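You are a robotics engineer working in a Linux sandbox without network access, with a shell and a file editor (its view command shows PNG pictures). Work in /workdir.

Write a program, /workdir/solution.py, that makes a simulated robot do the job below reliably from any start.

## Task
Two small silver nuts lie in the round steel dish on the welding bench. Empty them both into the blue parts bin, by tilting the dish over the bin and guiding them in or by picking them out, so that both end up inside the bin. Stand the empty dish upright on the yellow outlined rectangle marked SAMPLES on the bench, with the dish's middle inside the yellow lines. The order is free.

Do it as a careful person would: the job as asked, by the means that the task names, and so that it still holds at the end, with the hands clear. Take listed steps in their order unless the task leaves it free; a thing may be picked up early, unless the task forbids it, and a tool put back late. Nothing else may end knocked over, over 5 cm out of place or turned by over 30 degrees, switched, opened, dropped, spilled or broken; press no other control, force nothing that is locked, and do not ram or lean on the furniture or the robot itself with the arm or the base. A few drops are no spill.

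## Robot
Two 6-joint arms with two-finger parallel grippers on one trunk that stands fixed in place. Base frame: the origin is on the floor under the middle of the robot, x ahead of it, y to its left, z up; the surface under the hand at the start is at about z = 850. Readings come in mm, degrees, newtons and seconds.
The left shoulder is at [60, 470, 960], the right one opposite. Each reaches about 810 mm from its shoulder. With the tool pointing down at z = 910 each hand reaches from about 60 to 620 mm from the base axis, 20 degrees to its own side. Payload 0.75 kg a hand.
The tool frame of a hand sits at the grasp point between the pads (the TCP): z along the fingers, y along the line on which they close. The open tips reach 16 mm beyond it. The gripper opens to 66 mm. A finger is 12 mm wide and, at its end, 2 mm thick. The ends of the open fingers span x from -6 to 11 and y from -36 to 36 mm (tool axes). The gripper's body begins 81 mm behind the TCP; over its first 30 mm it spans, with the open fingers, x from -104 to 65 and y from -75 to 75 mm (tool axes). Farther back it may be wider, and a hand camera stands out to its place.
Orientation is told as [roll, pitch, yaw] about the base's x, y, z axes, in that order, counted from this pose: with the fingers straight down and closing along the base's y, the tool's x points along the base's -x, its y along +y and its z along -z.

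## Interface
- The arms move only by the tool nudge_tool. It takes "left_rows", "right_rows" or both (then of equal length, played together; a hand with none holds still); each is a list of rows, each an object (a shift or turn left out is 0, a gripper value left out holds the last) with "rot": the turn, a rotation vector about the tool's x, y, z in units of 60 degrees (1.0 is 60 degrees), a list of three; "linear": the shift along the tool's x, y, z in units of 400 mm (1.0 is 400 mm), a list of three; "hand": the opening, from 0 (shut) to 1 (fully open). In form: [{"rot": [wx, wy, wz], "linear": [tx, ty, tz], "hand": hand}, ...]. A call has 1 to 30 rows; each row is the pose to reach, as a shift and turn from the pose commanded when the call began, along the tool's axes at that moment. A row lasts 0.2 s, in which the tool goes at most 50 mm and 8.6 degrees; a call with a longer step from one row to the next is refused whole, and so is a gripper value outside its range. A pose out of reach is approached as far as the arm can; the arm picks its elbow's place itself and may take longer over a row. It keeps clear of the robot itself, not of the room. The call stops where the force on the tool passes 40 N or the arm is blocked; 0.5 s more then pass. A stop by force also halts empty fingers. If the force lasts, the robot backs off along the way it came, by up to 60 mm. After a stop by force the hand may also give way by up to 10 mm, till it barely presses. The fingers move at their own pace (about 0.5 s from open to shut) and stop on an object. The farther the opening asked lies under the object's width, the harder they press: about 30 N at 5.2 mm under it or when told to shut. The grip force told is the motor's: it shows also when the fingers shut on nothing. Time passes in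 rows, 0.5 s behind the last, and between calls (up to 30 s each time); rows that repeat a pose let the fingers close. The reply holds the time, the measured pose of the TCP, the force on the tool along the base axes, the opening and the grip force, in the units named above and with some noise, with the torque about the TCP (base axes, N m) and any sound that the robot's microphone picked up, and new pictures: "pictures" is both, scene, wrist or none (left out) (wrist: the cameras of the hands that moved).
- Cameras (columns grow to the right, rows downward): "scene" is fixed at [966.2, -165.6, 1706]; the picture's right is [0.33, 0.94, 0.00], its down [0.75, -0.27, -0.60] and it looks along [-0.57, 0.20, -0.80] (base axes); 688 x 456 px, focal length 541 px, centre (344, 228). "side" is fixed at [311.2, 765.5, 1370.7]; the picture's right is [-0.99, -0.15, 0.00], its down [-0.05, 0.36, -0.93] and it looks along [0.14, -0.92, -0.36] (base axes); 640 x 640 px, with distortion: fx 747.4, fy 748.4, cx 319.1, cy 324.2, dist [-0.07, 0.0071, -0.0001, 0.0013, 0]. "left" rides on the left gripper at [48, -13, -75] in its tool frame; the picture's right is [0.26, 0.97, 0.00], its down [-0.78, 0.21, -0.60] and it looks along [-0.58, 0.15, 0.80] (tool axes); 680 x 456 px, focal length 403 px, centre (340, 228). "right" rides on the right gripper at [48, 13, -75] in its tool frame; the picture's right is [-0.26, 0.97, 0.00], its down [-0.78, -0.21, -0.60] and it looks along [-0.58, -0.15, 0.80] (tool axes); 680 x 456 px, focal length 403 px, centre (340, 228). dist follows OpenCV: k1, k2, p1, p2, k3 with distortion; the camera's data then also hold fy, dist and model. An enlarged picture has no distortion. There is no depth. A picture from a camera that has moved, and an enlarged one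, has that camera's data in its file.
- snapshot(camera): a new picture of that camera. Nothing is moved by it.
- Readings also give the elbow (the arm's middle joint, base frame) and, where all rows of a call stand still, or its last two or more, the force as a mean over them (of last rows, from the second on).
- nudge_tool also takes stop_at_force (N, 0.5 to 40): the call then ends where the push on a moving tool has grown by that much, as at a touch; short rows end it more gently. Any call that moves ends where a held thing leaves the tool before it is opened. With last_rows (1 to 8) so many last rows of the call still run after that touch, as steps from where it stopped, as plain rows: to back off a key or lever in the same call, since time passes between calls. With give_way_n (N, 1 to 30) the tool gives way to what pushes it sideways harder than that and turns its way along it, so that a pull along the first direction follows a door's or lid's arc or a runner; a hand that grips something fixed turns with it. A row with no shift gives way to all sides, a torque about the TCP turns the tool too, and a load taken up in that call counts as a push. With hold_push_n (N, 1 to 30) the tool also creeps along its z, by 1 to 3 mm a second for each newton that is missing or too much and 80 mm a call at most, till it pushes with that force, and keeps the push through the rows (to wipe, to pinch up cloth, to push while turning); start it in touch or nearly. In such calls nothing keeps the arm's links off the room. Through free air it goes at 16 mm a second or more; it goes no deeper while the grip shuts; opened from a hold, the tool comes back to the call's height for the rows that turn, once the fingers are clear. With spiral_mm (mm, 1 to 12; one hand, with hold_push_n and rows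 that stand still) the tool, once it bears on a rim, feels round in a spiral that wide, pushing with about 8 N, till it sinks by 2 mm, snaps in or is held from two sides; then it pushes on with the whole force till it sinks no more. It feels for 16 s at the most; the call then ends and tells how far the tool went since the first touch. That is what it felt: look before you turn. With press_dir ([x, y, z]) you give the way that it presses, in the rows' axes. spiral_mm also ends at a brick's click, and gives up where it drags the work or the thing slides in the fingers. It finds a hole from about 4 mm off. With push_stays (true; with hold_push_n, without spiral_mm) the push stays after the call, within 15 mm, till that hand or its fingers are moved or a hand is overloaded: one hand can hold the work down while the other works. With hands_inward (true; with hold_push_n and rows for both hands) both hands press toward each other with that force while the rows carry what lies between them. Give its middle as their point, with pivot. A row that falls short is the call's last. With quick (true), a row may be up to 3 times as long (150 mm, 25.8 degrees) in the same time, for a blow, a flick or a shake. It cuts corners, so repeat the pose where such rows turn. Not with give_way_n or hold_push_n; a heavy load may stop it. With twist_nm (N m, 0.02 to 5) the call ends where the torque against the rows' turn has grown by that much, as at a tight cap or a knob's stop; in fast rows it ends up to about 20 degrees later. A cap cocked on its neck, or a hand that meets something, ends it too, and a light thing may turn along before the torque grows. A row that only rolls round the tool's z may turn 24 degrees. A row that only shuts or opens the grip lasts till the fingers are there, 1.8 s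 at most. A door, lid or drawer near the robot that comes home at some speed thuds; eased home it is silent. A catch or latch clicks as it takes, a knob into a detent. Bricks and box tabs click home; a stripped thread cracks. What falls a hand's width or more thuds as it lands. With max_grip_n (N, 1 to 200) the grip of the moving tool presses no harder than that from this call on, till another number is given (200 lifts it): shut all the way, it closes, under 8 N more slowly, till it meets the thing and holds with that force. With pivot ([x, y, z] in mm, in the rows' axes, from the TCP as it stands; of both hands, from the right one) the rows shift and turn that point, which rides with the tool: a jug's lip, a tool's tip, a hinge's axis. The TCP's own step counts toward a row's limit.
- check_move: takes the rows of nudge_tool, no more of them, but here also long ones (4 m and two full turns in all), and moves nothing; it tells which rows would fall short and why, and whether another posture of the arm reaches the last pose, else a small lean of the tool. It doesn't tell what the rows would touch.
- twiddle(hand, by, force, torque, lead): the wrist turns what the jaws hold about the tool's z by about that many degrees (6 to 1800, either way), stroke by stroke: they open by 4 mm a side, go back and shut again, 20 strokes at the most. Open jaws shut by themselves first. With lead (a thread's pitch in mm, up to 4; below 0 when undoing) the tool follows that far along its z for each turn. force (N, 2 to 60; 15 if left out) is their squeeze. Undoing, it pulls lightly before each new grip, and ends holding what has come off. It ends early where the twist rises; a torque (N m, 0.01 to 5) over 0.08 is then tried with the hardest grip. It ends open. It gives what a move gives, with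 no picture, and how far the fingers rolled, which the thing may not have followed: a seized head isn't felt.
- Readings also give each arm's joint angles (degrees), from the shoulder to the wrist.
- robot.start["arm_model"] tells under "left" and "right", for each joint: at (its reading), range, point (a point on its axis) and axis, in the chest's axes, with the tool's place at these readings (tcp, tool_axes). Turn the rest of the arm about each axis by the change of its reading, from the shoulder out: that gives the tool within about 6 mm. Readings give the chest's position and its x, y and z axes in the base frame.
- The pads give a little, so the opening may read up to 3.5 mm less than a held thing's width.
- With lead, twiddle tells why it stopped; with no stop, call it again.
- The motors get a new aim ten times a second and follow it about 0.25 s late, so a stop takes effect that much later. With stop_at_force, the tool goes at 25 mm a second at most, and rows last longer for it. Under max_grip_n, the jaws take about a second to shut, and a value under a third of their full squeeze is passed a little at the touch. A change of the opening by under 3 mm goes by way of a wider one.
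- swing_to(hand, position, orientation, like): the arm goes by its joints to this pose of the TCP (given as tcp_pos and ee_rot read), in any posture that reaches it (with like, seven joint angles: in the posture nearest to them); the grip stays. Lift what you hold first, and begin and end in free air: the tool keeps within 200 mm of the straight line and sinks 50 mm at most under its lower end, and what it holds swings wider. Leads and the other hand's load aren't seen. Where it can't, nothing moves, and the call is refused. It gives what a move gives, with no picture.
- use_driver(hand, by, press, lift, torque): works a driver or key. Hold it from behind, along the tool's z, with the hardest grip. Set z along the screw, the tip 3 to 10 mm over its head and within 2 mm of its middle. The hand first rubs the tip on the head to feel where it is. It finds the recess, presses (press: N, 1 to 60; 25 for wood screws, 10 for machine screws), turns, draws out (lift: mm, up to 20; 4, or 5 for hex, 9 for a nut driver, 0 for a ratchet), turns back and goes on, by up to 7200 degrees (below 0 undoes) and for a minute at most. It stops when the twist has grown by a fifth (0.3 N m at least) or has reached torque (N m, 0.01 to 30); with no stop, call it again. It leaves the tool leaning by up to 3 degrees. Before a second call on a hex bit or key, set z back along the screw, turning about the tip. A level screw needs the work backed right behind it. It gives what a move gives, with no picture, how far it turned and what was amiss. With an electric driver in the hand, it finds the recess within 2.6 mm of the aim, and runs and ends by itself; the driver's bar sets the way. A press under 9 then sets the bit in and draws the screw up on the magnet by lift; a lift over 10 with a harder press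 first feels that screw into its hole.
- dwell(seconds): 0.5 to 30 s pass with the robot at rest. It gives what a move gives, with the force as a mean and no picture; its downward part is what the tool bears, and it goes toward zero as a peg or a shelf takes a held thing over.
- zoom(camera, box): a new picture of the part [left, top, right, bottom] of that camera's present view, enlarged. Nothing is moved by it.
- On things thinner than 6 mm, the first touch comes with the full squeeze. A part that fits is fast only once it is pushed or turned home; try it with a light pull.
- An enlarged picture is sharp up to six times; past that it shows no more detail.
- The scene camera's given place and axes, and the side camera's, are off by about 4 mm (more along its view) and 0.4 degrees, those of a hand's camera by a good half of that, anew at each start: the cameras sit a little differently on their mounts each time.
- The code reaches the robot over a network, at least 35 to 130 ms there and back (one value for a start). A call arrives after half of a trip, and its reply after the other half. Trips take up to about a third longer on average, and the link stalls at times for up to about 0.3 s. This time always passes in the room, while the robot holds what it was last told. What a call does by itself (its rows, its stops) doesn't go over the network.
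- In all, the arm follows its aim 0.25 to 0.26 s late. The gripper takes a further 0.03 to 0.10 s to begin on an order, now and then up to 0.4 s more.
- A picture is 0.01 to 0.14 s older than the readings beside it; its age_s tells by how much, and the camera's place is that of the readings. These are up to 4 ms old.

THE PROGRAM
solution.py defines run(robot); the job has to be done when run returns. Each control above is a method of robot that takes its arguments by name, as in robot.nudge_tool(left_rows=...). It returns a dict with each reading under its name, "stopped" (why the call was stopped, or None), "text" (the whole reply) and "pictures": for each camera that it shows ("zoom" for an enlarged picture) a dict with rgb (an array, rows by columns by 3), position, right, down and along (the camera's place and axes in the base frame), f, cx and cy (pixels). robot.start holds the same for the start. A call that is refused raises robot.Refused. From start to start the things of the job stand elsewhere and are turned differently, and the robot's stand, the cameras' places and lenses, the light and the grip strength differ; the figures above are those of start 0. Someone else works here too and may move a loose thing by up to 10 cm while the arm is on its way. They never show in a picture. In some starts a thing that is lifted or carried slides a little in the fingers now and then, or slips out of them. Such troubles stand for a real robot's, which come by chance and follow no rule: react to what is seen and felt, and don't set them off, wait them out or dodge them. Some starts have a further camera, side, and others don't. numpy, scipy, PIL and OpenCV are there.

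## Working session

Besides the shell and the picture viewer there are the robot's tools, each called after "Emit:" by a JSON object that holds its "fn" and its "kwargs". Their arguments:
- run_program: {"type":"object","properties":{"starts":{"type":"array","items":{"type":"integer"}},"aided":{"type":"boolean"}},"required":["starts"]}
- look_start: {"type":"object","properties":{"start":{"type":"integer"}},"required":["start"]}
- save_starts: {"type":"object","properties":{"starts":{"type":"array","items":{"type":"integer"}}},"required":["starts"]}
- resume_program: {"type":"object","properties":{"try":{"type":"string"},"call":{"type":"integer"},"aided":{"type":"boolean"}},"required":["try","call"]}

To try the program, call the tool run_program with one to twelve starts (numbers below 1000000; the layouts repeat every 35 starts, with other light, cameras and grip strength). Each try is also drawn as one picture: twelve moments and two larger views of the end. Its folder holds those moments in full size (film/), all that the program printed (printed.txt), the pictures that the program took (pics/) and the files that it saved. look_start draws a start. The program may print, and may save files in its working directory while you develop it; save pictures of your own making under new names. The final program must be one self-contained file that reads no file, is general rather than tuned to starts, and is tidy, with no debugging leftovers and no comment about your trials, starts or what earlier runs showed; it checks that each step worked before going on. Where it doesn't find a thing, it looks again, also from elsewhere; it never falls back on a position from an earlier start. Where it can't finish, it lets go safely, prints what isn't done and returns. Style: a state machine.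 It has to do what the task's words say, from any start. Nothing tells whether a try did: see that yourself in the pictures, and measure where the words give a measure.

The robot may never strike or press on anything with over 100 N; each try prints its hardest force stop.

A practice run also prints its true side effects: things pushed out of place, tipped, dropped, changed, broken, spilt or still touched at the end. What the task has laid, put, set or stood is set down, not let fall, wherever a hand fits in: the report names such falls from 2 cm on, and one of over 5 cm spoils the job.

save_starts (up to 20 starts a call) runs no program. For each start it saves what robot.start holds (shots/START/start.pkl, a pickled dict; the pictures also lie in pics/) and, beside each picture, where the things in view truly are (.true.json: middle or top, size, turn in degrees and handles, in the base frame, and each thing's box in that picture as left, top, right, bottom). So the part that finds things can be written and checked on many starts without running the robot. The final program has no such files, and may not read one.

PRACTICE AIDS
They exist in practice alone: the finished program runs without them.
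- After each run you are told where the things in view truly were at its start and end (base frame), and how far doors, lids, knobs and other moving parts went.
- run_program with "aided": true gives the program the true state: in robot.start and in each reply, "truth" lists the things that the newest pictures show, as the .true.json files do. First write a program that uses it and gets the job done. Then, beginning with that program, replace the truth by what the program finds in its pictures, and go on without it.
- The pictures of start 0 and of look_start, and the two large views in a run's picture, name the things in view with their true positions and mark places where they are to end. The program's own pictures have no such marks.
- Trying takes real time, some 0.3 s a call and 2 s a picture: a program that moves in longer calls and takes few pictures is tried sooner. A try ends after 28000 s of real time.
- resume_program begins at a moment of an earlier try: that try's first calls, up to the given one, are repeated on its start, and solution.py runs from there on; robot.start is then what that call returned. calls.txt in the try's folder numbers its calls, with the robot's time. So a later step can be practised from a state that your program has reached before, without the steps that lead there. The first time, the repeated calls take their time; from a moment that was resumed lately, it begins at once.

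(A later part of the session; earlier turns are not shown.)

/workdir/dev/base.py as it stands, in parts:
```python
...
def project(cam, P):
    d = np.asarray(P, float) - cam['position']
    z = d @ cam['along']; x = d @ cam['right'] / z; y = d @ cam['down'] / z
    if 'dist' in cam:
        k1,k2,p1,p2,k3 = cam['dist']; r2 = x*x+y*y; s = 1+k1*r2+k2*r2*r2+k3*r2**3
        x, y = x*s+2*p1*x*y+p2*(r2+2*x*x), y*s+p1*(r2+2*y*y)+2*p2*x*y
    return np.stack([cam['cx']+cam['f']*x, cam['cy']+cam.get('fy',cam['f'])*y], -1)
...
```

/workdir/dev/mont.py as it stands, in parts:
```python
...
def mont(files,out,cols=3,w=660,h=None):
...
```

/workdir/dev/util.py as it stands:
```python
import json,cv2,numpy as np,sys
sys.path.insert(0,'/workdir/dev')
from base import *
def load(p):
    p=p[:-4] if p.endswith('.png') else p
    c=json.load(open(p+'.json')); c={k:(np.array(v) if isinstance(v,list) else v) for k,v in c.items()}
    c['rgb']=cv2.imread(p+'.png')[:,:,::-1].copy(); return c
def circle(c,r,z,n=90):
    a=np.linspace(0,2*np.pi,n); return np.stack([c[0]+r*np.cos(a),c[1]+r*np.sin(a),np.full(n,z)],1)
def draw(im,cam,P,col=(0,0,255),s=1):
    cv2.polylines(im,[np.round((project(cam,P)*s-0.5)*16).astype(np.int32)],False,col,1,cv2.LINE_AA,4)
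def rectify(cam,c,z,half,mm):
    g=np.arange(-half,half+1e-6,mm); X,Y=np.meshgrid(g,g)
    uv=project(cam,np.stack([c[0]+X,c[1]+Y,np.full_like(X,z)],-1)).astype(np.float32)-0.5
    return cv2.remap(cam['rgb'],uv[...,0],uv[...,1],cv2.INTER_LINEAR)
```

Emit:
{"fn": "run_program", "kwargs": {"starts": [1,2,5,9,12,13,16,22], "aided": true}}

```text
start 1: the program ran to its end; ended at 22 s after 12 calls; force stops 0; side effects: none; picture: runs/004_start1/film.png
truly, at the start (base frame, mm): M10 nut middle [390.0, 30.0, 868.0], turned -90.0 degrees; parts bin middle [570.0, 50.0, 912.0], turned 0.0 degrees; M10 nut middle [390.0, -15.0, 868.0], turned -90.0 degrees; steel parts dish middle [390.0, 10.0, 871.0], turned -90.0 degrees; yellow marked square top [530.0, -210.0, 850.0], turned -90.0 degrees
truly, at the end (base frame, mm): M10 nut middle [390.0, 30.0, 868.0], turned -90.0 degrees; parts bin middle [570.0, 50.0, 912.0], turned 0.0 degrees; M10 nut middle [390.0, -15.0, 868.0], turned -90.0 degrees; steel parts dish middle [390.0, 10.0, 871.0], turned -90.0 degrees; yellow marked square top [530.0, -210.0, 850.0], turned -90.0 degrees; burnt contact tip middle [714.0, 87.0, 854.0], turned 6.0 degrees; burnt contact tip middle [714.0, 115.0, 854.0], turned -8.0 degrees; marker pen middle [575.0, 275.0, 859.0], turned -88.0 degrees; pliers middle [687.0, -50.0, 858.0], turned -96.0 degrees; new contact tip middle [790.0, 40.0, 854.0], turned -4.0 degrees; new contact tip middle [790.0, 5.0, 854.0], turned 3.0 degrees; new contact tip middle [790.0, -30.0, 854.0], turned 3.0 degrees; new contact tip middle [790.0, -65.0, 854.0], turned -8.0 degrees; aluminium offcut middle [795.0, -130.0, 870.0], turned -83.0 degrees; gas nozzle middle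 [860.0, -110.0, 882.0], turned -90.0 degrees; scouring pad middle [660.0, -260.0, 856.0], turned -2.0 degrees
right t=2.4 cmd [ 280 -400 1130] [-0.5  0.2  0.1] got [ 280.9 -399.3 1126.7] [0.0, 0.9, 0.1] F [10.2, 4.4, 8.8] op 66.0 0.1 None
left t=5.9 cmd [ 330.   80. 1100.] [  0.   0. -90.] got [ 327.9   80.5 1103.1] [0.0, -0.2, -89.9] F [-8.0, 10.7, -4.9] op 66.0 0.0 None
left t=8.2 cmd [ 390.   45. 1010.] [  0.   0. -90.] got [ 388.2   46.2 1012.9] [-0.2, 0.0, -89.9] F [-17.0, 21.1, -8.1] op 66.0 0.0 None
left t=10.0 cmd [390.  30. 950.] [  0.   0. -90.] got [391.6  30.9 957.1] [0.3, -0.4, -90.0] F [3.8, -2.9, 6.2] op 39.9 0.0 None
left t=11.4 cmd [390.  30. 912.] [  0.   0. -90.] got [391.6  30.6 918.1] [0.2, -0.4, -90.0] F [2.8, -2.5, 5.9] op 39.9 0.1 None
left t=14.0 cmd [ 370.   40. 1010.] [   0.    0. -150.] got [371.6  39.7 991. ] [-1.9, -0.4, -149.6] F [-1.2, 1.5, -8.9] op 66.0 0.1 None
left t=15.2 cmd [ 395.3   27.5 1000. ] [   0.    0. -150.] got [ 394.2   26.6 1001.8] [0.3, -0.2, -149.8] F [-12.2, 15.9, -5.0] op 66.0 0.1 None
left t=16.4 cmd [390. -15. 945.] [   0.    0. -150.] got [392.7  13.6 979.2] [0.1, -0.2, -149.9] F [-2.0, 3.5, 2.3] op 39.9 0.0 None
left t=17.7 cmd [390. -15. 912.] [   0.    0. -150.] got [392.6  13.5 926.3] [-1.9, -0.4, -149.8] F [20.6, -27.1, 3.4] op 39.9 0.1 None
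left t=19.3 cmd [ 370.   40. 1030.] [   0.    0. -150.] got [ 371.5   64.1 1043.9] [-1.8, -0.4, -149.8] F [-2.1, 1.5, -8.6] op 17.1 0.1 None
left t=21.6 cmd [ 540.   80. 1030.] [  16.8   31.6 -175.2] got [ 544.1  105.3 1044.2] [15.6, 29.8, -175.7] F [20.1, -17.5, 6.4] op 17.1 0.1 None

start 2: the program ran to its end; ended at 21 s after 12 calls; force stops 0; side effects: none; picture: runs/004_start2/film.png
truly, at the start (base frame, mm): M10 nut middle [440.0, 130.0, 868.0], turned -90.0 degrees; parts bin middle [620.0, 150.0, 912.0], turned 0.0 degrees; M10 nut middle [440.0, 85.0, 868.0], turned -90.0 degrees; steel parts dish middle [440.0, 110.0, 871.0], turned -90.0 degrees; yellow marked square top [580.0, -110.0, 850.0], turned -90.0 degrees
truly, at the end (base frame, mm): M10 nut middle [440.0, 130.0, 868.0], turned -90.0 degrees; parts bin middle [620.0, 150.0, 912.0], turned 0.0 degrees; M10 nut middle [440.0, 85.0, 868.0], turned -90.0 degrees; steel parts dish middle [440.0, 110.0, 871.0], turned -90.0 degrees; yellow marked square top [580.0, -110.0, 850.0], turned -90.0 degrees; burnt contact tip middle [764.0, 187.0, 854.0], turned 6.0 degrees; burnt contact tip middle [764.0, 215.0, 854.0], turned -8.0 degrees; marker pen middle [625.0, 375.0, 859.0], turned -88.0 degrees; new contact tip middle [840.0, 140.0, 854.0], turned -4.0 degrees; new contact tip middle [840.0, 105.0, 854.0], turned 3.0 degrees; new contact tip middle [840.0, 70.0, 854.0], turned 3.0 degrees; new contact tip middle [840.0, 35.0, 854.0], turned -8.0 degrees; aluminium offcut middle [845.0, -30.0, 870.0], turned -83.0 degrees; scouring pad middle [710.0, -160.0, 856.0], turned -2.0 degrees; gas nozzle middle [910.0, -10.0, 882.0], turned -90.0 degrees; aluminium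 offcut middle [845.0, -95.0, 870.0], turned -85.0 degrees
right t=1.4 cmd [ 280 -400 1130] [-0.1  0.4 -0.2] got [ 282.4 -399.9 1128.7] [-0.5, 1.2, -0.2] F [10.1, 2.3, 8.8] op 66.1 0.1 None
left t=4.9 cmd [ 380.  180. 1100.] [  0.   0. -90.] got [ 378.   182.  1101.5] [-0.2, -0.1, -89.8] F [-12.6, 11.2, -8.4] op 66.1 0.0 None
left t=7.3 cmd [ 440.  145. 1010.] [  0.   0. -90.] got [ 437.3  145.9 1011.8] [-0.4, 0.0, -89.8] F [-15.3, 12.6, -5.3] op 66.1 0.0 None
left t=9.2 cmd [440. 130. 950.] [  0.   0. -90.] got [441.7 130.  955.2] [0.2, -0.5, -89.8] F [3.0, -2.1, 5.6] op 40.0 0.1 None
left t=10.6 cmd [440. 130. 912.] [  0.   0. -90.] got [441.7 128.9 918.4] [0.3, -0.5, -89.8] F [2.0, -1.3, 5.4] op 40.0 0.0 None
left t=13.2 cmd [ 420.  140. 1010.] [   0.    0. -150.] got [421.1 138.8 993.5] [-2.0, -0.8, -149.6] F [1.8, -1.2, -7.1] op 66.1 0.1 None
left t=14.4 cmd [ 445.3  127.5 1000. ] [   0.    0. -150.] got [ 443.8  125.8 1001.3] [0.1, -0.2, -149.8] F [-18.5, 15.1, -7.4] op 66.1 0.1 None
left t=16.2 cmd [440.  85. 945.] [   0.    0. -150.] got [439.3  86.7 946.7] [-0.1, -0.2, -149.8] F [-15.4, 16.6, -3.8] op 40.0 0.1 None
left t=17.6 cmd [440.  85. 912.] [   0.    0. -150.] got [440.8  84.8 917.9] [0.5, 0.0, -149.8] F [2.5, -3.1, 5.8] op 40.0 0.0 None
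left t=19.2 cmd [ 420.  140. 1030.] [   0.    0. -150.] got [ 420.6  138.1 1013.1] [-1.5, -0.6, -149.8] F [3.0, -2.7, -6.6] op 17.1 0.1 None
left t=21.4 cmd [ 590.  180. 1030.] [  16.8   31.6 -175.2] got [ 590.3  178.9 1022.1] [16.4, 30.7, -175.1] F [12.0, -8.4, 5.5] op 17.1 0.1 None

start 5: the program ran to its end; ended at 23 s after 12 calls; force stops 0; side effects: none; picture: runs/004_start5/film.png
truly, at the start (base frame, mm): M10 nut middle [390.0, 80.0, 868.0], turned -90.0 degrees; parts bin middle [570.0, 100.0, 912.0], turned 0.0 degrees; M10 nut middle [390.0, 35.0, 868.0], turned -90.0 degrees; steel parts dish middle [390.0, 60.0, 871.0], turned -90.0 degrees; yellow marked square top [530.0, -160.0, 850.0], turned -90.0 degrees
truly, at the end (base frame, mm): M10 nut middle [390.0, 80.0, 868.0], turned -90.0 degrees; parts bin middle [570.0, 100.0, 912.0], turned 0.0 degrees; M10 nut middle [390.0, 35.0, 868.0], turned -90.0 degrees; steel parts dish middle [390.0, 60.0, 871.0], turned -90.0 degrees; yellow marked square top [530.0, -160.0, 850.0], turned -90.0 degrees; burnt contact tip middle [714.0, 137.0, 854.0], turned 6.0 degrees; burnt contact tip middle [714.0, 165.0, 854.0], turned -8.0 degrees; pliers middle [687.0, 0.0, 858.0], turned -96.0 degrees; marker pen middle [575.0, 325.0, 859.0], turned -88.0 degrees; new contact tip middle [790.0, 90.0, 854.0], turned -4.0 degrees; new contact tip middle [790.0, 55.0, 854.0], turned 3.0 degrees; new contact tip middle [790.0, 20.0, 854.0], turned 3.0 degrees; new contact tip middle [790.0, -15.0, 854.0], turned -8.0 degrees; aluminium offcut middle [795.0, -80.0, 870.0], turned -83.0 degrees; scouring pad middle [660.0, -210.0, 856.0], turned -2.0 degrees; gas nozzle middle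 [860.0, -60.0, 882.0], turned -90.0 degrees
right t=2.7 cmd [ 280 -400 1130] [-0.6  0.3  0. ] got [ 281.5 -402.6 1128.2] [-0.1, 1.2, 0.1] F [9.6, 4.8, 7.8] op 66.0 0.1 None
left t=6.3 cmd [ 330.  130. 1100.] [  0.   0. -90.] got [ 329.6  128.7 1099.7] [-0.1, 0.0, -89.9] F [5.8, -9.4, 7.7] op 66.0 0.0 None
left t=8.7 cmd [ 390.   95. 1010.] [  0.   0. -90.] got [ 388.1   95.5 1013.2] [0.0, -0.1, -89.9] F [-13.5, 14.3, -4.8] op 66.0 0.1 None
left t=10.6 cmd [390.  80. 950.] [  0.   0. -90.] got [390.5  81.8 957.4] [0.3, -0.5, -89.9] F [2.1, -1.7, 5.6] op 39.9 0.1 None
left t=12.0 cmd [390.  80. 912.] [  0.   0. -90.] got [390.6  80.  920.1] [0.3, -0.5, -89.9] F [1.4, -2.0, 7.3] op 39.9 0.0 None
left t=14.7 cmd [ 370.   90. 1010.] [   0.    0. -150.] got [370.7  89.2 993.5] [-2.0, -0.4, -149.7] F [1.8, -0.4, -8.3] op 66.0 0.1 None
left t=15.9 cmd [ 395.3   77.5 1000. ] [   0.    0. -150.] got [ 394.8   76.9 1003.6] [0.1, -0.1, -149.9] F [-10.9, 12.6, -4.2] op 66.0 0.0 None
left t=17.8 cmd [390.  35. 945.] [   0.    0. -150.] got [389.1  38.2 948.8] [-0.1, -0.1, -149.9] F [-14.2, 18.8, -2.1] op 39.9 0.0 None
left t=19.2 cmd [390.  35. 912.] [   0.    0. -150.] got [391.6  35.  918.8] [0.7, 0.0, -149.9] F [2.7, -2.3, 5.7] op 39.9 0.0 None
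left t=20.9 cmd [ 370.   90. 1030.] [   0.    0. -150.] got [ 370.9   89.  1012.7] [-1.4, -0.3, -149.9] F [4.4, -6.9, -3.9] op 17.2 0.2 None
left t=23.1 cmd [ 540.  130. 1030.] [  16.8   31.6 -175.2] got [ 540.3  130.1 1012.4] [15.4, 29.8, -175.9] F [17.7, -14.3, 3.8] op 17.2 0.0 None

start 9: the program ran to its end; ended at 23 s after 12 calls; force stops 0; side effects: none; picture: runs/004_start9/film.png
truly, at the start (base frame, mm): M10 nut middle [390.0, 80.0, 868.0], turned -90.0 degrees; parts bin middle [570.0, 100.0, 912.0], turned 0.0 degrees; M10 nut middle [390.0, 35.0, 868.0], turned -90.0 degrees; steel parts dish middle [390.0, 60.0, 871.0], turned -90.0 degrees; yellow marked square top [530.0, -160.0, 850.0], turned -90.0 degrees; marker pen middle [575.0, 325.0, 859.0], turned -88.0 degrees
truly, at the end (base frame, mm): M10 nut middle [390.0, 80.0, 868.0], turned -90.0 degrees; parts bin middle [570.0, 34.0, 912.0], turned 0.0 degrees; M10 nut middle [390.0, 35.0, 868.0], turned -90.0 degrees; steel parts dish middle [390.0, 60.0, 871.0], turned -90.0 degrees; yellow marked square top [530.0, -160.0, 850.0], turned -90.0 degrees; burnt contact tip middle [714.0, 137.0, 854.0], turned 6.0 degrees; burnt contact tip middle [714.0, 165.0, 854.0], turned -8.0 degrees; pliers middle [687.0, 0.0, 858.0], turned -96.0 degrees; marker pen middle [575.0, 325.0, 859.0], turned -88.0 degrees; new contact tip middle [790.0, 90.0, 854.0], turned -4.0 degrees; new contact tip middle [790.0, 55.0, 854.0], turned 3.0 degrees; new contact tip middle [790.0, 20.0, 854.0], turned 3.0 degrees; new contact tip middle [790.0, -15.0, 854.0], turned -8.0 degrees; aluminium offcut middle [795.0, -80.0, 870.0], turned -83.0 degrees; scouring pad middle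 [660.0, -210.0, 856.0], turned -2.0 degrees; gas nozzle middle [860.0, -60.0, 882.0], turned -90.0 degrees
right t=2.7 cmd [ 280 -400 1130] [-0.6  0.3  0.1] got [ 281.8 -400.6 1128.1] [0.1, 1.0, 0.0] F [9.3, 4.4, 8.7] op 66.0 0.1 None
left t=6.2 cmd [ 330.  130. 1100.] [  0.   0. -90.] got [ 328.9  131.9 1106.4] [0.5, -0.7, -89.4] F [2.1, -1.2, 7.2] op 66.0 0.1 None
left t=8.6 cmd [ 390.   95. 1010.] [  0.   0. -90.] got [ 386.9   96.2 1012.9] [-0.1, 0.1, -90.0] F [-12.9, 14.2, -4.1] op 66.0 0.0 None
left t=10.5 cmd [390.  80. 950.] [  0.   0. -90.] got [390.9  80.4 956.1] [0.3, -0.3, -90.0] F [2.4, -1.5, 6.3] op 40.0 0.0 None
left t=11.9 cmd [390.  80. 912.] [  0.   0. -90.] got [391.4  79.7 918.5] [0.3, -0.3, -90.0] F [1.9, -2.0, 5.5] op 40.0 0.0 None
left t=14.6 cmd [ 370.   90. 1010.] [   0.    0. -150.] got [372.   90.1 995. ] [-1.8, -0.2, -149.5] F [-0.5, 1.9, -7.6] op 66.0 0.1 None
left t=15.8 cmd [ 395.3   77.5 1000. ] [   0.    0. -150.] got [ 393.4   76.7 1002.6] [0.1, 0.2, -149.8] F [-15.5, 16.2, -7.5] op 66.0 0.0 None
left t=17.7 cmd [390.  35. 945.] [   0.    0. -150.] got [391.2  37.1 948.6] [-0.3, -0.1, -149.8] F [-13.4, 18.5, -3.9] op 40.0 0.1 None
left t=19.1 cmd [390.  35. 912.] [   0.    0. -150.] got [392.5  35.1 917.9] [0.4, 0.0, -149.8] F [2.6, -3.2, 5.6] op 40.0 0.0 None
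left t=20.7 cmd [ 370.   90. 1030.] [   0.    0. -150.] got [ 371.6   88.  1014.4] [-1.6, -0.2, -149.9] F [4.0, -6.7, -4.8] op 16.9 0.0 None
left t=23.0 cmd [ 540.  130. 1030.] [  16.8   31.6 -175.2] got [ 539.7  128.3 1016.1] [15.5, 30.2, -175.5] F [15.0, -11.7, 3.2] op 16.9 0.0 None

start 12: the program ran to its end; ended at 23 s after 12 calls; force stops 0; side effects: none; picture: runs/004_start12/film.png
truly, at the start (base frame, mm): M10 nut middle [390.0, 80.0, 868.0], turned -90.0 degrees; parts bin middle [570.0, 100.0, 912.0], turned 0.0 degrees; M10 nut middle [390.0, 35.0, 868.0], turned -90.0 degrees; steel parts dish middle [390.0, 60.0, 871.0], turned -90.0 degrees; yellow marked square top [530.0, -160.0, 850.0], turned -90.0 degrees; marker pen middle [575.0, 325.0, 859.0], turned -88.0 degrees
truly, at the end (base frame, mm): M10 nut middle [390.0, 80.0, 868.0], turned -90.0 degrees; parts bin middle [570.0, 100.0, 912.0], turned 0.0 degrees; M10 nut middle [390.0, 35.0, 868.0], turned -90.0 degrees; steel parts dish middle [390.0, 60.0, 871.0], turned -90.0 degrees; yellow marked square top [530.0, -160.0, 850.0], turned -90.0 degrees; burnt contact tip middle [714.0, 137.0, 854.0], turned 6.0 degrees; pliers middle [687.0, 0.0, 858.0], turned -96.0 degrees; burnt contact tip middle [714.0, 165.0, 854.0], turned -8.0 degrees; marker pen middle [575.0, 325.0, 859.0], turned -88.0 degrees; new contact tip middle [790.0, 90.0, 854.0], turned -4.0 degrees; new contact tip middle [790.0, 55.0, 854.0], turned 3.0 degrees; new contact tip middle [790.0, 20.0, 854.0], turned 3.0 degrees; scouring pad middle [660.0, -210.0, 856.0], turned -2.0 degrees; aluminium offcut middle [795.0, -145.0, 870.0], turned -85.0 degrees; gas nozzle middle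 [860.0, -110.0, 882.0], turned -90.0 degrees; aluminium offcut middle [765.0, -215.0, 870.0], turned -91.0 degrees
right t=2.6 cmd [ 280 -400 1130] [-0.6  0.3  0. ] got [ 280.5 -400.  1128.5] [-0.2, 1.3, 0.0] F [11.2, 5.2, 11.0] op 66.0 0.0 None
left t=6.1 cmd [ 330.  130. 1100.] [  0.   0. -90.] got [ 330.3  131.9 1103.9] [0.4, -0.5, -89.6] F [0.1, 1.8, 3.7] op 66.0 0.1 None
left t=8.5 cmd [ 390.   95. 1010.] [  0.   0. -90.] got [ 387.5   96.4 1012.9] [-0.1, 0.0, -89.8] F [-14.0, 14.8, -5.9] op 66.0 0.0 None
left t=10.3 cmd [390.  80. 950.] [  0.   0. -90.] got [391.3  79.7 957.6] [0.3, -0.5, -89.9] F [2.7, -2.7, 6.7] op 40.1 0.1 None
left t=11.7 cmd [390.  80. 912.] [  0.   0. -90.] got [390.8  79.4 918.6] [0.3, -0.5, -89.9] F [3.5, -2.8, 5.7] op 40.1 0.0 None
left t=14.3 cmd [ 370.   90. 1010.] [   0.    0. -150.] got [370.5  89.5 993.5] [-1.9, -0.3, -149.4] F [1.4, 0.7, -8.0] op 66.0 0.1 None
left t=15.5 cmd [ 395.3   77.5 1000. ] [   0.    0. -150.] got [ 393.6   77.7 1001.2] [0.3, 0.1, -149.6] F [-15.8, 17.3, -7.8] op 66.0 0.0 None
left t=17.3 cmd [390.  35. 945.] [   0.    0. -150.] got [390.9  38.  946.8] [-0.2, -0.1, -150.0] F [-14.2, 19.6, -4.0] op 40.1 0.1 None
left t=18.7 cmd [390.  35. 912.] [   0.    0. -150.] got [392.2  35.1 918.3] [0.5, 0.0, -150.0] F [3.2, -3.4, 5.5] op 40.1 0.1 None
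left t=20.3 cmd [ 370.   90. 1030.] [   0.    0. -150.] got [ 368.8   86.  1018.3] [-1.3, -0.1, -150.0] F [14.9, -19.2, 4.0] op 17.0 0.0 None
left t=22.5 cmd [ 540.  130. 1030.] [  16.8   31.6 -175.2] got [ 541.9  128.9 1014.3] [15.7, 30.2, -175.5] F [17.0, -13.7, 3.8] op 17.0 0.0 None

start 13: the program ran to its end; ended at 20 s after 12 calls; force stops 1, the hardest at 40 N; side effects: bin blue was pushed out of place; picture: runs/004_start13/film.png
truly, at the start (base frame, mm): M10 nut middle [440.0, 80.0, 868.0], turned -90.0 degrees; parts bin middle [620.0, 100.0, 912.0], turned 0.0 degrees; M10 nut middle [440.0, 35.0, 868.0], turned -90.0 degrees; steel parts dish middle [440.0, 60.0, 871.0], turned -90.0 degrees; yellow marked square top [580.0, -160.0, 850.0], turned -90.0 degrees
truly, at the end (base frame, mm): M10 nut middle [440.0, 80.0, 868.0], turned -90.0 degrees; parts bin middle [671.0, 121.0, 912.0], turned -11.0 degrees; M10 nut middle [440.0, 35.0, 868.0], turned -90.0 degrees; steel parts dish middle [440.0, 60.0, 871.0], turned -90.0 degrees; yellow marked square top [580.0, -160.0, 850.0], turned -90.0 degrees; burnt contact tip middle [764.0, 137.0, 854.0], turned 6.0 degrees; burnt contact tip middle [773.0, 163.0, 854.0], turned -10.0 degrees; pliers middle [742.0, -1.0, 858.0], turned -101.0 degrees; marker pen middle [625.0, 325.0, 859.0], turned -88.0 degrees; scouring pad middle [710.0, -210.0, 856.0], turned -2.0 degrees; aluminium offcut middle [815.0, -215.0, 870.0], turned -91.0 degrees
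right t=1.4 cmd [ 280 -400 1130] [0.  0.4 0.2] got [ 279.8 -399.3 1130.6] [-0.4, 1.2, 0.2] F [11.6, 1.9, 10.6] op 66.0 0.0 None
left t=4.9 cmd [ 380.  130. 1100.] [  0.   0. -90.] got [ 378.6  132.  1103.8] [0.0, 0.0, -89.9] F [-13.2, 13.4, -8.1] op 66.0 0.1 None
left t=7.3 cmd [ 440.   95. 1010.] [  0.   0. -90.] got [ 438.8   96.4 1013.3] [-0.1, -0.3, -89.9] F [-23.1, 21.9, -10.5] op 66.0 0.2 None
left t=9.1 cmd [440.  80. 950.] [  0.   0. -90.] got [442.2  80.2 957.9] [0.3, -0.8, -89.9] F [5.9, -4.0, 7.2] op 40.0 0.0 None
left t=10.5 cmd [440.  80. 912.] [  0.   0. -90.] got [441.2  79.5 919.2] [0.2, -0.7, -89.9] F [5.1, -5.3, 6.7] op 40.0 0.0 None
left t=13.1 cmd [ 420.   90. 1010.] [   0.    0. -150.] got [422.   90.5 987.8] [-2.0, -0.8, -149.8] F [-0.2, 1.6, -9.9] op 66.0 0.0 None
left t=14.3 cmd [ 445.3   77.5 1000. ] [   0.    0. -150.] got [ 442.8   77.  1001.6] [0.4, -0.2, -150.1] F [-23.3, 22.6, -10.5] op 66.0 0.1 None
left t=16.1 cmd [440.  35. 945.] [   0.    0. -150.] got [440.2  38.7 945.1] [-0.5, -0.4, -150.1] F [-3.3, 4.9, 0.8] op 40.0 0.0 None
left t=17.4 cmd [440.  35. 912.] [   0.    0. -150.] got [441.1  37.7 893. ] [-1.5, -0.6, -150.0] F [27.0, -29.5, 1.4] op 40.0 0.0 None
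left t=18.3 cmd [ 420.   90. 1030.] [   0.    0. -150.] got [439.5  39.6 897.6] [-1.4, -0.5, -150.0] F [-22.7, 25.2, -3.5] op 28.5 0.0 stopped in row 2 (left hand): the force on the tool passed its limit at 40 N (the readings are from after the stop); the commanded pose is now the measured one
left t=20.5 cmd [ 590.  130. 1030.] [  16.8   31.6 -175.2] got [ 592.3  127.6 1006. ] [15.4, 29.7, -175.5] F [23.0, -16.3, 4.3] op 28.5 0.0 None

start 16: the program ran to its end; ended at 23 s after 12 calls; force stops 0; side effects: none; picture: runs/004_start16/film.png
truly, at the start (base frame, mm): M10 nut middle [390.0, 130.0, 868.0], turned -90.0 degrees; parts bin middle [570.0, 150.0, 912.0], turned 0.0 degrees; M10 nut middle [390.0, 85.0, 868.0], turned -90.0 degrees; steel parts dish middle [390.0, 110.0, 871.0], turned -90.0 degrees; yellow marked square top [530.0, -110.0, 850.0], turned -90.0 degrees
truly, at the end (base frame, mm): M10 nut middle [390.0, 130.0, 868.0], turned -90.0 degrees; parts bin middle [570.0, 150.0, 912.0], turned 0.0 degrees; M10 nut middle [390.0, 85.0, 868.0], turned -90.0 degrees; steel parts dish middle [390.0, 110.0, 871.0], turned -90.0 degrees; yellow marked square top [530.0, -110.0, 850.0], turned -90.0 degrees; burnt contact tip middle [714.0, 187.0, 854.0], turned 6.0 degrees; pliers middle [687.0, 50.0, 858.0], turned -96.0 degrees; burnt contact tip middle [714.0, 215.0, 854.0], turned -8.0 degrees; marker pen middle [575.0, 375.0, 859.0], turned -88.0 degrees; new contact tip middle [790.0, 140.0, 854.0], turned -4.0 degrees; new contact tip middle [790.0, 105.0, 854.0], turned 3.0 degrees; new contact tip middle [790.0, 70.0, 854.0], turned 3.0 degrees; new contact tip middle [790.0, 35.0, 854.0], turned -8.0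 degrees; aluminium offcut middle [795.0, -30.0, 870.0], turned -83.0 degrees; scouring pad middle [660.0, -160.0, 856.0], turned -2.0 degrees; gas nozzle middle [860.0, -10.0, 882.0], turned -90.0 degrees
right t=2.9 cmd [ 280 -400 1130] [-0.6  0.3  0. ] got [ 279.7 -399.2 1129.4] [-0.1, 0.8, 0.0] F [9.0, 5.0, 8.7] op 66.0 0.1 None
left t=6.5 cmd [ 330.  180. 1100.] [  0.   0. -90.] got [ 330.6  177.6 1095.8] [-0.8, 0.5, -90.0] F [9.3, -12.0, 8.6] op 66.0 0.1 None
left t=8.9 cmd [ 390.  145. 1010.] [  0.   0. -90.] got [ 386.6  146.  1012.7] [-0.4, 0.1, -89.9] F [-13.8, 11.7, -4.3] op 66.0 0.1 None
left t=10.7 cmd [390. 130. 950.] [  0.   0. -90.] got [390.6 129.4 956.3] [0.2, -0.8, -89.9] F [3.2, -2.4, 6.4] op 40.0 0.0 None
left t=12.2 cmd [390. 130. 912.] [  0.   0. -90.] got [390.7 129.3 918.9] [0.2, -0.8, -89.9] F [3.3, -2.7, 6.7] op 40.0 0.0 None
left t=14.8 cmd [ 370.  140. 1010.] [   0.    0. -150.] got [370.6 140.1 996.6] [-1.7, -0.8, -149.6] F [2.4, -2.6, -4.9] op 66.0 0.0 None
left t=16.1 cmd [ 395.3  127.5 1000. ] [   0.    0. -150.] got [ 393.2  127.2 1001.3] [0.4, -0.3, -150.0] F [-14.4, 13.9, -7.2] op 66.0 0.2 None
left t=17.9 cmd [390.  85. 945.] [   0.    0. -150.] got [388.4  88.9 947.6] [0.0, -0.3, -149.9] F [-10.7, 13.0, -1.3] op 40.0 0.1 None
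left t=19.4 cmd [390.  85. 912.] [   0.    0. -150.] got [392.5  83.7 918.8] [0.9, -0.1, -149.9] F [3.4, -2.9, 6.3] op 40.0 0.0 None
left t=21.1 cmd [ 370.  140. 1030.] [   0.    0. -150.] got [ 371.2  137.9 1015.9] [-1.5, -0.6, -149.9] F [-1.8, -0.7, -7.6] op 16.0 0.0 None
left t=23.4 cmd [ 540.  180. 1030.] [  16.8   31.6 -175.2] got [ 539.8  176.2 1019.9] [16.4, 30.4, -175.3] F [13.2, -9.9, 4.8] op 16.0 0.1 None

start 22: the program ran to its end; ended at 22 s after 12 calls; force stops 0; side effects: none; picture: runs/004_start22/film.png
truly, at the start (base frame, mm): M10 nut middle [390.0, 130.0, 868.0], turned -90.0 degrees; parts bin middle [570.0, 150.0, 912.0], turned 0.0 degrees; M10 nut middle [390.0, 85.0, 868.0], turned -90.0 degrees; steel parts dish middle [390.0, 110.0, 871.0], turned -90.0 degrees; yellow marked square top [530.0, -110.0, 850.0], turned -90.0 degrees
truly, at the end (base frame, mm): M10 nut middle [390.0, 130.0, 868.0], turned -90.0 degrees; parts bin middle [570.0, 150.0, 912.0], turned 0.0 degrees; M10 nut middle [390.0, 85.0, 868.0], turned -90.0 degrees; steel parts dish middle [390.0, 110.0, 871.0], turned -90.0 degrees; yellow marked square top [530.0, -110.0, 850.0], turned -90.0 degrees; burnt contact tip middle [714.0, 187.0, 854.0], turned 6.0 degrees; burnt contact tip middle [714.0, 215.0, 854.0], turned -8.0 degrees; pliers middle [687.0, 50.0, 858.0], turned -96.0 degrees; marker pen middle [575.0, 375.0, 859.0], turned -88.0 degrees; new contact tip middle [790.0, 140.0, 854.0], turned -4.0 degrees; new contact tip middle [790.0, 105.0, 854.0], turned 3.0 degrees; new contact tip middle [790.0, 70.0, 854.0], turned 3.0 degrees; new contact tip middle [790.0, 35.0, 854.0], turned -8.0 degrees; aluminium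 offcut middle [795.0, -30.0, 870.0], turned -83.0 degrees; gas nozzle middle [860.0, -10.0, 882.0], turned -90.0 degrees; scouring pad middle [660.0, -160.0, 856.0], turned -2.0 degrees
right t=1.5 cmd [ 280 -400 1130] [-0.   0.3 -0.2] got [ 282.2 -399.5 1128.7] [-0.5, 1.0, -0.2] F [10.7, 1.3, 10.0] op 65.9 0.0 None
left t=5.1 cmd [ 330.  180. 1100.] [  0.   0. -90.] got [ 332.6  178.6 1094.2] [-0.8, 0.5, -90.1] F [8.2, -10.1, 7.3] op 65.9 0.0 None
left t=7.5 cmd [ 390.  145. 1010.] [  0.   0. -90.] got [ 388.1  145.9 1011.5] [-0.4, 0.0, -90.1] F [-12.5, 11.2, -4.2] op 65.9 0.1 None
left t=9.4 cmd [390. 130. 950.] [  0.   0. -90.] got [392.  129.9 955.9] [0.4, -0.6, -90.1] F [3.2, -1.8, 5.1] op 40.0 0.1 None
left t=10.8 cmd [390. 130. 912.] [  0.   0. -90.] got [392.6 128.7 918.8] [0.4, -0.7, -90.1] F [2.5, -2.4, 5.3] op 40.0 0.0 None
left t=13.5 cmd [ 370.  140. 1010.] [   0.    0. -150.] got [371.  139.7 996.6] [-1.6, -0.5, -149.5] F [1.6, -0.6, -7.3] op 65.9 0.1 None
left t=14.8 cmd [ 395.3  127.5 1000. ] [   0.    0. -150.] got [ 394.6  128.5 1002.7] [0.3, 0.0, -149.8] F [-13.6, 13.5, -6.0] op 65.9 0.0 None
left t=16.6 cmd [390.  85. 945.] [   0.    0. -150.] got [390.5  87.9 947.9] [0.0, -0.1, -149.9] F [-11.4, 14.5, -2.5] op 40.0 0.1 None
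left t=18.1 cmd [390.  85. 912.] [   0.    0. -150.] got [392.6  84.6 918.5] [0.8, 0.0, -149.9] F [2.2, -2.0, 6.0] op 40.0 0.0 None
left t=19.7 cmd [ 370.  140. 1030.] [   0.    0. -150.] got [ 369.6  140.6 1014.8] [-1.4, -0.5, -149.8] F [1.7, -3.0, -7.1] op 16.9 0.2 None
left t=22.0 cmd [ 540.  180. 1030.] [  16.8   31.6 -175.2] got [ 540.3  180.2 1025.2] [17.0, 31.0, -174.8] F [6.8, -6.2, 4.4] op 16.9 0.0 None
```

```bash
cd /workdir; python3 - <<'E'
import sys; sys.path.insert(0,'dev')
from util import *; from mont import mont
out=[]
for s in (2,9,12,22):
    log=pickle.load(open(f'runs/004_start{s}/log.pkl','rb'))
    for k in (1,2,4,5,8): out.append(log[k]['cam']['rgb'][:,:,::-1].copy())
mont(out,'pics/m.png',5,400)
E
```

```text
(no output)
```

View /workdir/pics/m.png

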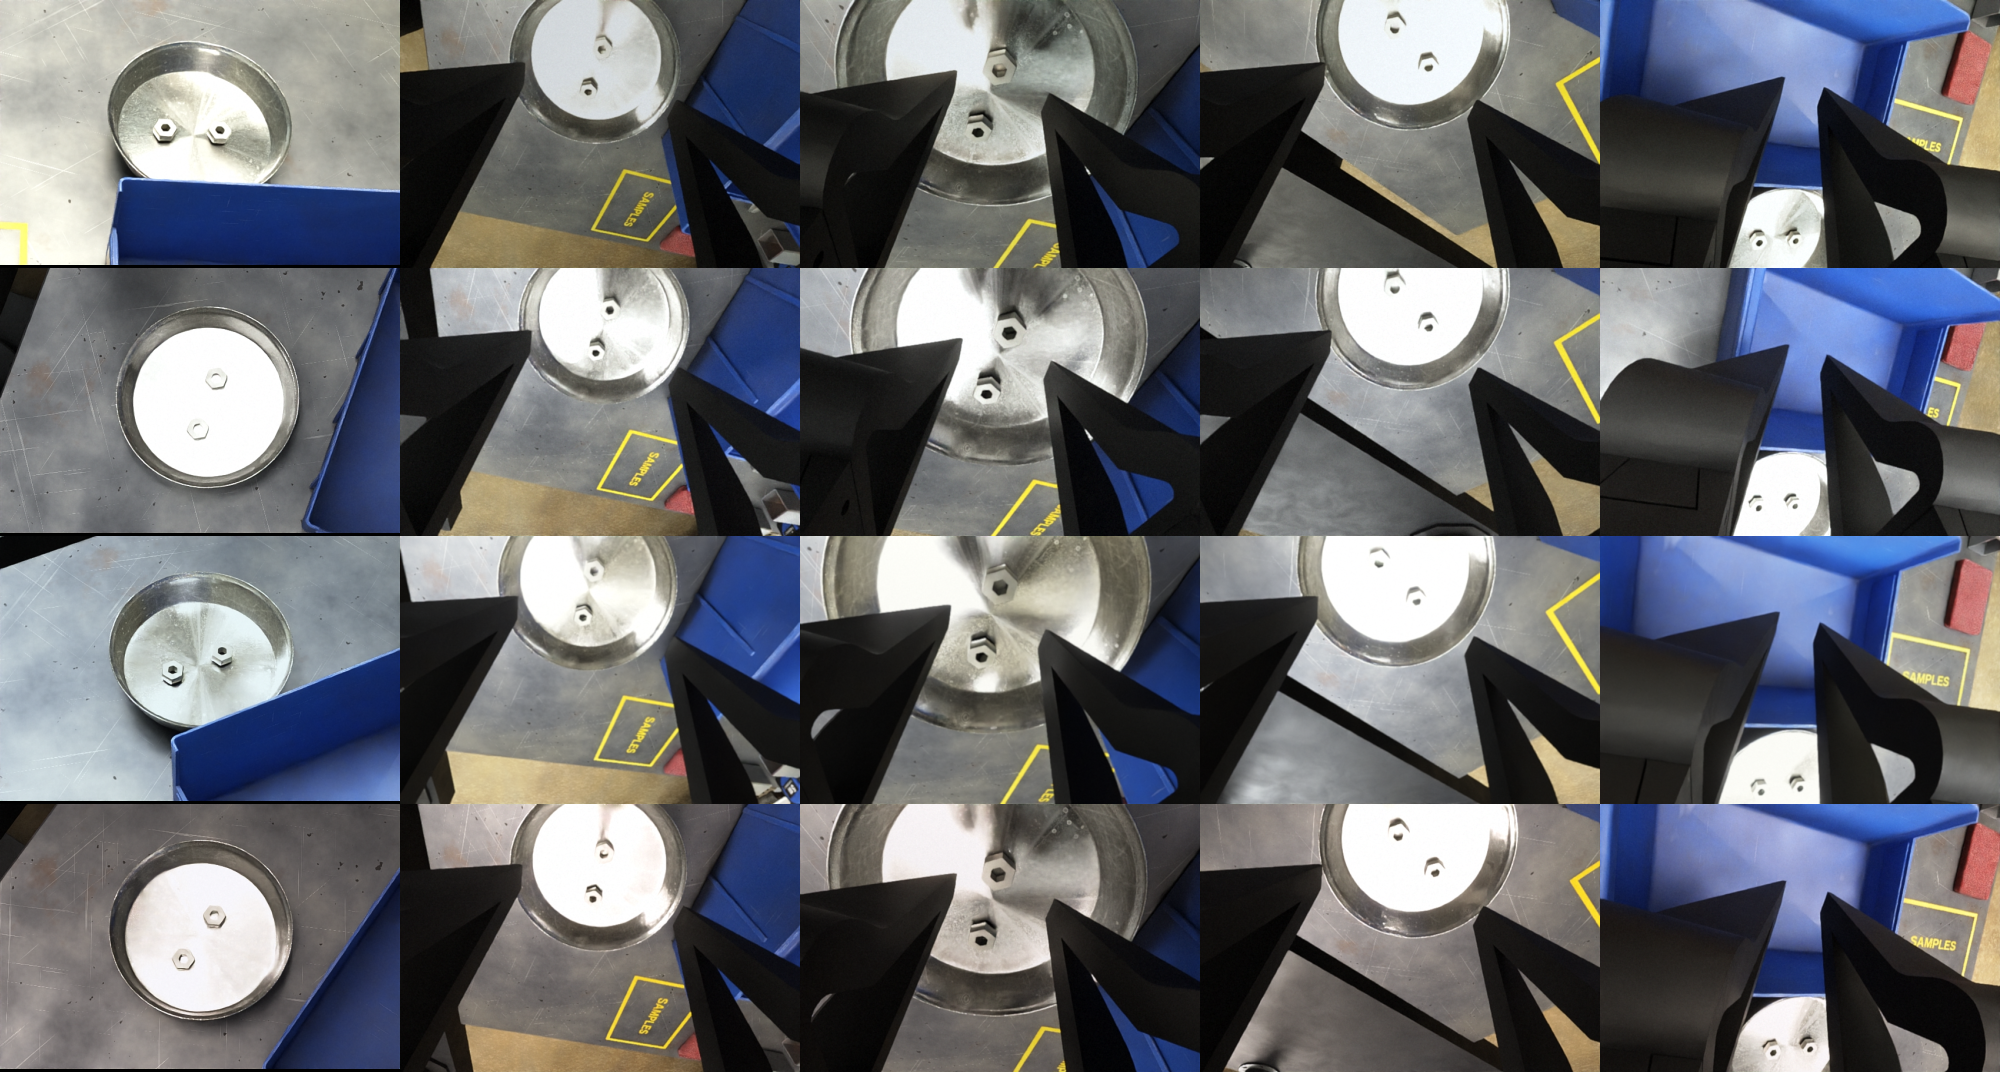

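```bash
cd /workdir; cat > dev/t_dish0.py <<'E'
import sys; sys.path.insert(0,'dev')
from util import *; from mont import mont
from scipy.optimize import least_squares, minimize
from scipy.ndimage import map_coordinates
from scipy.signal import fftconvolve
def tensor(gray,s=1.0,eps=2.0):
    g=cv2.GaussianBlur(gray.astype(np.float32),(0,0),s)
    z=cv2.Sobel(g,cv2.CV_32F,1,0,ksize=3)/8+1j*cv2.Sobel(g,cv2.CV_32F,0,1,ksize=3)/8
    return z*z/(abs(z)**2+eps**2)
def ringk(r,w=0.8):
    n=int(r+3); g=np.arange(-n,n+1); z=g[None]+1j*g[:,None]; d=abs(z)+1e-9
    k=np.exp(-0.5*((d-r)/w)**2); return np.conj((z/d)**2)*k/k.sum()
def coarse(cam,c,half,dzs,mm=1.5):
    best=(-1,)
    for dz in dzs:
        sc=0
        for r,z in((75,891),(62,864)):
            t=tensor(rectify(cam,c,z+dz,half,mm).mean(2)); sc=sc+fftconvolve(t,ringk(r/mm,1.2),'same').real
        i,j=np.unravel_index(sc.argmax(),sc.shape)
        if sc[i,j]>best[0]: best=(sc[i,j],c[0]-half+j*mm,c[1]-half+i*mm,dz)
    return best
def pts(x,r,h,a):
    Rm=Rot.from_rotvec([x[3],x[4],0],degrees=True).as_matrix()
    return np.stack([r*np.cos(a),r*np.sin(a),h+0*a],-1)@Rm.T+[x[0],x[1],864+x[2]]
def fit(cam,x0,rings,sig):
    g=cv2.GaussianBlur(cam['rgb'].mean(2).astype(np.float32),(0,0),1.0)
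    gx,gy=cv2.Sobel(g,cv2.CV_32F,1,0)/8,cv2.Sobel(g,cv2.CV_32F,0,1)/8
    a=np.linspace(0,2*np.pi,180,endpoint=False); x=np.array(x0,float)
    def model(x): return np.vstack([project(cam,pts(x,r,h,a)) for r,h in rings])
    for reach in (5,4,3,2,1.5,1.5):
        uv=model(x); t=np.vstack([project(cam,pts(x,r,h,a+1e-3)) for r,h in rings])-uv
        px=np.linalg.norm(t,axis=1).mean()/(68e-3); t/=np.linalg.norm(t,axis=1)[:,None]; n=np.c_[t[:,1],-t[:,0]]
        s=np.linspace(-reach,reach,41)*px; Q=uv[:,None]+s[None,:,None]*n[:,None]-0.5
        GX,GY=[map_coordinates(G,[Q[...,1],Q[...,0]],order=1) for G in(gx,gy)]
        e=abs(GX*n[:,:1]+GY*n[:,1:])-2*abs(GX*t[:,:1]+GY*t[:,1:]); k=(e*np.exp(-0.5*(s/s[-1])**2)).argmax(1); st=e[np.arange(len(e)),k]
        w=np.clip(st/4,0,1)*((k>0)&(k<40)); tg=uv+s[k,None]*n
        x=least_squares(lambda x:np.r_[w*((model(x)-tg)*n).sum(1)/px,0.3*(x-x0)/sig],x,loss='cauchy',f_scale=reach/5).x
    res=((model(x)-tg)*n).sum(1)/px
    return x,[(round(float(np.median(res[i*180:(i+1)*180][w[i*180:(i+1)*180]>.5])),2),int(((abs(res)<.5)&(w>.5))[i*180:(i+1)*180].sum())) for i in range(len(rings))]
DISH={1:(390,10),2:(440,110),5:(390,60),9:(390,60),12:(390,60),13:(440,60),16:(390,110),22:(390,110)}
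if __name__=='__main__':
  out=[]
  for s in (2,9,12,22):
    log=pickle.load(open(f'runs/004_start{s}/log.pkl','rb'))
    for k in (1,2,3,4,5,6,7):
        cam=log[k]['cam']; b=coarse(cam,DISH[s],120,[0] if k==1 else range(-18,19,3))
        x,q=fit(cam,[b[1],b[2],b[3],0,0],[(75,27),(62,0)],np.array([50,50,50,.2,.2] if k==1 else [50,50,20,5,5]))
        print(s,log[k]['tag'],np.round(b,2),np.round(x-[*DISH[s],0,0,0],1),q)
        if k in(1,4):
            a=np.linspace(0,2*np.pi,500); st=[]
            for r,h in((75,27),(62,0)):
                uv=np.stack([project(cam,pts(x,r+d,h,a)) for d in np.arange(6,-6.01,-0.2)]).astype(np.float32)-.5
                im=cv2.remap(cam['rgb'][:,:,::-1].copy(),uv[...,0],uv[...,1],cv2.INTER_CUBIC); im[30,::10]=(0,0,255); st.append(im)
            out.append(np.vstack(st))
  mont(out,'pics/m.png',2,800)
E
python3 dev/t_dish0.py
```

```text
2 scene_dish [  1.26 435.5  107.     0.  ] [-6.6 -2.7 -5.1  0.4  1.4] [(-0.15, 106), (0.41, 54)]
2 dish-90_1010 [  1.3 443.  108.5  -3. ] [ 1.   0.4 -0.2  1.2 -2.6] [(-0.22, 68), (0.13, 115)]
2 dish-90_950 [  0.7 443.  107.   -3. ] [ 2.  -1.8 -2.4  1.5 -1.4] [(-0.14, 79), (0.29, 64)]
2 dish-90_912 [  0.6 443.  107.   -3. ] [ 1.1 -2.4 -2.5  1.6 -0.9] [(-0.06, 78), (0.23, 55)]
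2 dish-150_1000 [  1.  441.5 108.5  -6. ] [ 4.7  3.1 -1.9 -5.2  4.8] [(-0.11, 77), (0.1, 86)]
2 dish-150_945 [  0.57 440.   107.    -6.  ] [ 7.6  0.8 -1.6 -4.5  9.2] [(-0.06, 51), (0.13, 80)]
2 dish-150_912 [  0.47 441.5  108.5   -3.  ] [ 0.9 -2.3 -1.7  1.4 -2.7] [(-0.07, 54), (0.07, 73)]
9 scene_dish [  1.57 397.5   61.5    0.  ] [ 6.8  3.2 -1.7  1.1 -0. ] [(-0.15, 148), (0.75, 65)]
9 dish-90_1010 [  1.  399.   64.5 -12. ] [ 8.9  6.2 -6.7  2.7 -1.1] [(-0.07, 89), (0.4, 60)]
9 dish-90_950 [  0.49 397.5   64.5   -6.  ] [ 7.7  3.5 -6.3  3.4 -2. ] [(-0.11, 67), (0.61, 31)]
9 dish-90_912 [  0.51 409.5   54.   -18.  ] [ 18.   -3.6 -17.5  -3.3   3.4] [(0.02, 53), (-0.18, 21)]
9 dish-150_1000 [  0.91 394.5   63.   -12.  ] [ 8.6  9.4 -4.  -5.1  2.6] [(-0.06, 73), (0.06, 95)]
9 dish-150_945 [  0.54 396.    63.    -6.  ] [ 9.9  4.8 -3.9 -2.6  5.9] [(-0.06, 57), (0.18, 78)]
9 dish-150_912 [  0.46 396.    61.5   -6.  ] [ 4.1 -0.1 -4.3  3.7 -3.1] [(-0.08, 52), (0.14, 79)]
12 scene_dish [  1.46 381.    64.5    0.  ] [-15.2   7.7 -11.    1.1   0. ] [(-0.08, 127), (0.27, 60)]
12 dish-90_1010 [  0.99 384.    70.5    0.  ] [-5.8  9.9 -0.6  0.5  2.9] [(-0.14, 94), (0.3, 60)]
12 dish-90_950 [  0.55 387.    70.5    0.  ] [-3.   9.7  0.   1.4  2.5] [(-0.07, 69), (0.27, 51)]
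12 dish-90_912 [  0.48 414.     7.5  -18.  ] [ 27.5 -55.1 -21.2  -1.4   1.7] [(0.1, 15), (-0.09, 49)]
12 dish-150_1000 [  1.01 382.5   70.5   -3.  ] [-1.6 16.8  2.4 -8.9  8.3] [(-0.03, 79), (0.06, 104)]
12 dish-150_945 [  0.56 387.    72.     0.  ] [ 1.2 13.5  0.8 -4.   8.7] [(-0.08, 55), (0.22, 66)]
12 dish-150_912 [  0.47 390.    73.5    3.  ] [-1.4  9.5  0.5  4.1  1.6] [(-0.07, 49), (0.12, 76)]
22 scene_dish [  1.58 390.   111.5    0.  ] [-1.5  1.4 -0.8 -1.7  3.2] [(-0.05, 154), (0.43, 52)]
22 dish-90_1010 [  1.35 396.   108.5    3.  ] [ 5.1  0.   4.2  0.3 -1.1] [(-0.2, 81), (0.41, 64)]
22 dish-90_950 [  0.71 394.5  108.5    3.  ] [ 3.1 -0.5  4.4  1.  -1.4] [(-0.13, 81), (0.23, 58)]
22 dish-90_912 [  0.63 394.5  107.     3.  ] [ 4.8 -2.3  2.  -0.6  0.5] [(0.06, 76), (-0.01, 63)]
22 dish-150_1000 [  1.03 394.5  108.5    3.  ] [ 7.6  2.5  4.3 -6.6  4.1] [(-0.07, 78), (0.23, 81)]
22 dish-150_945 [  0.59 391.5  107.     0.  ] [ 2.3 -2.3  3.5  0.6 -1.2] [(-0.11, 70), (0.31, 60)]
22 dish-150_912 [  0.48 391.5  107.     3.  ] [ 1.  -2.3  4.7  0.6 -2.4] [(-0.08, 50), (0.01, 70)]
```

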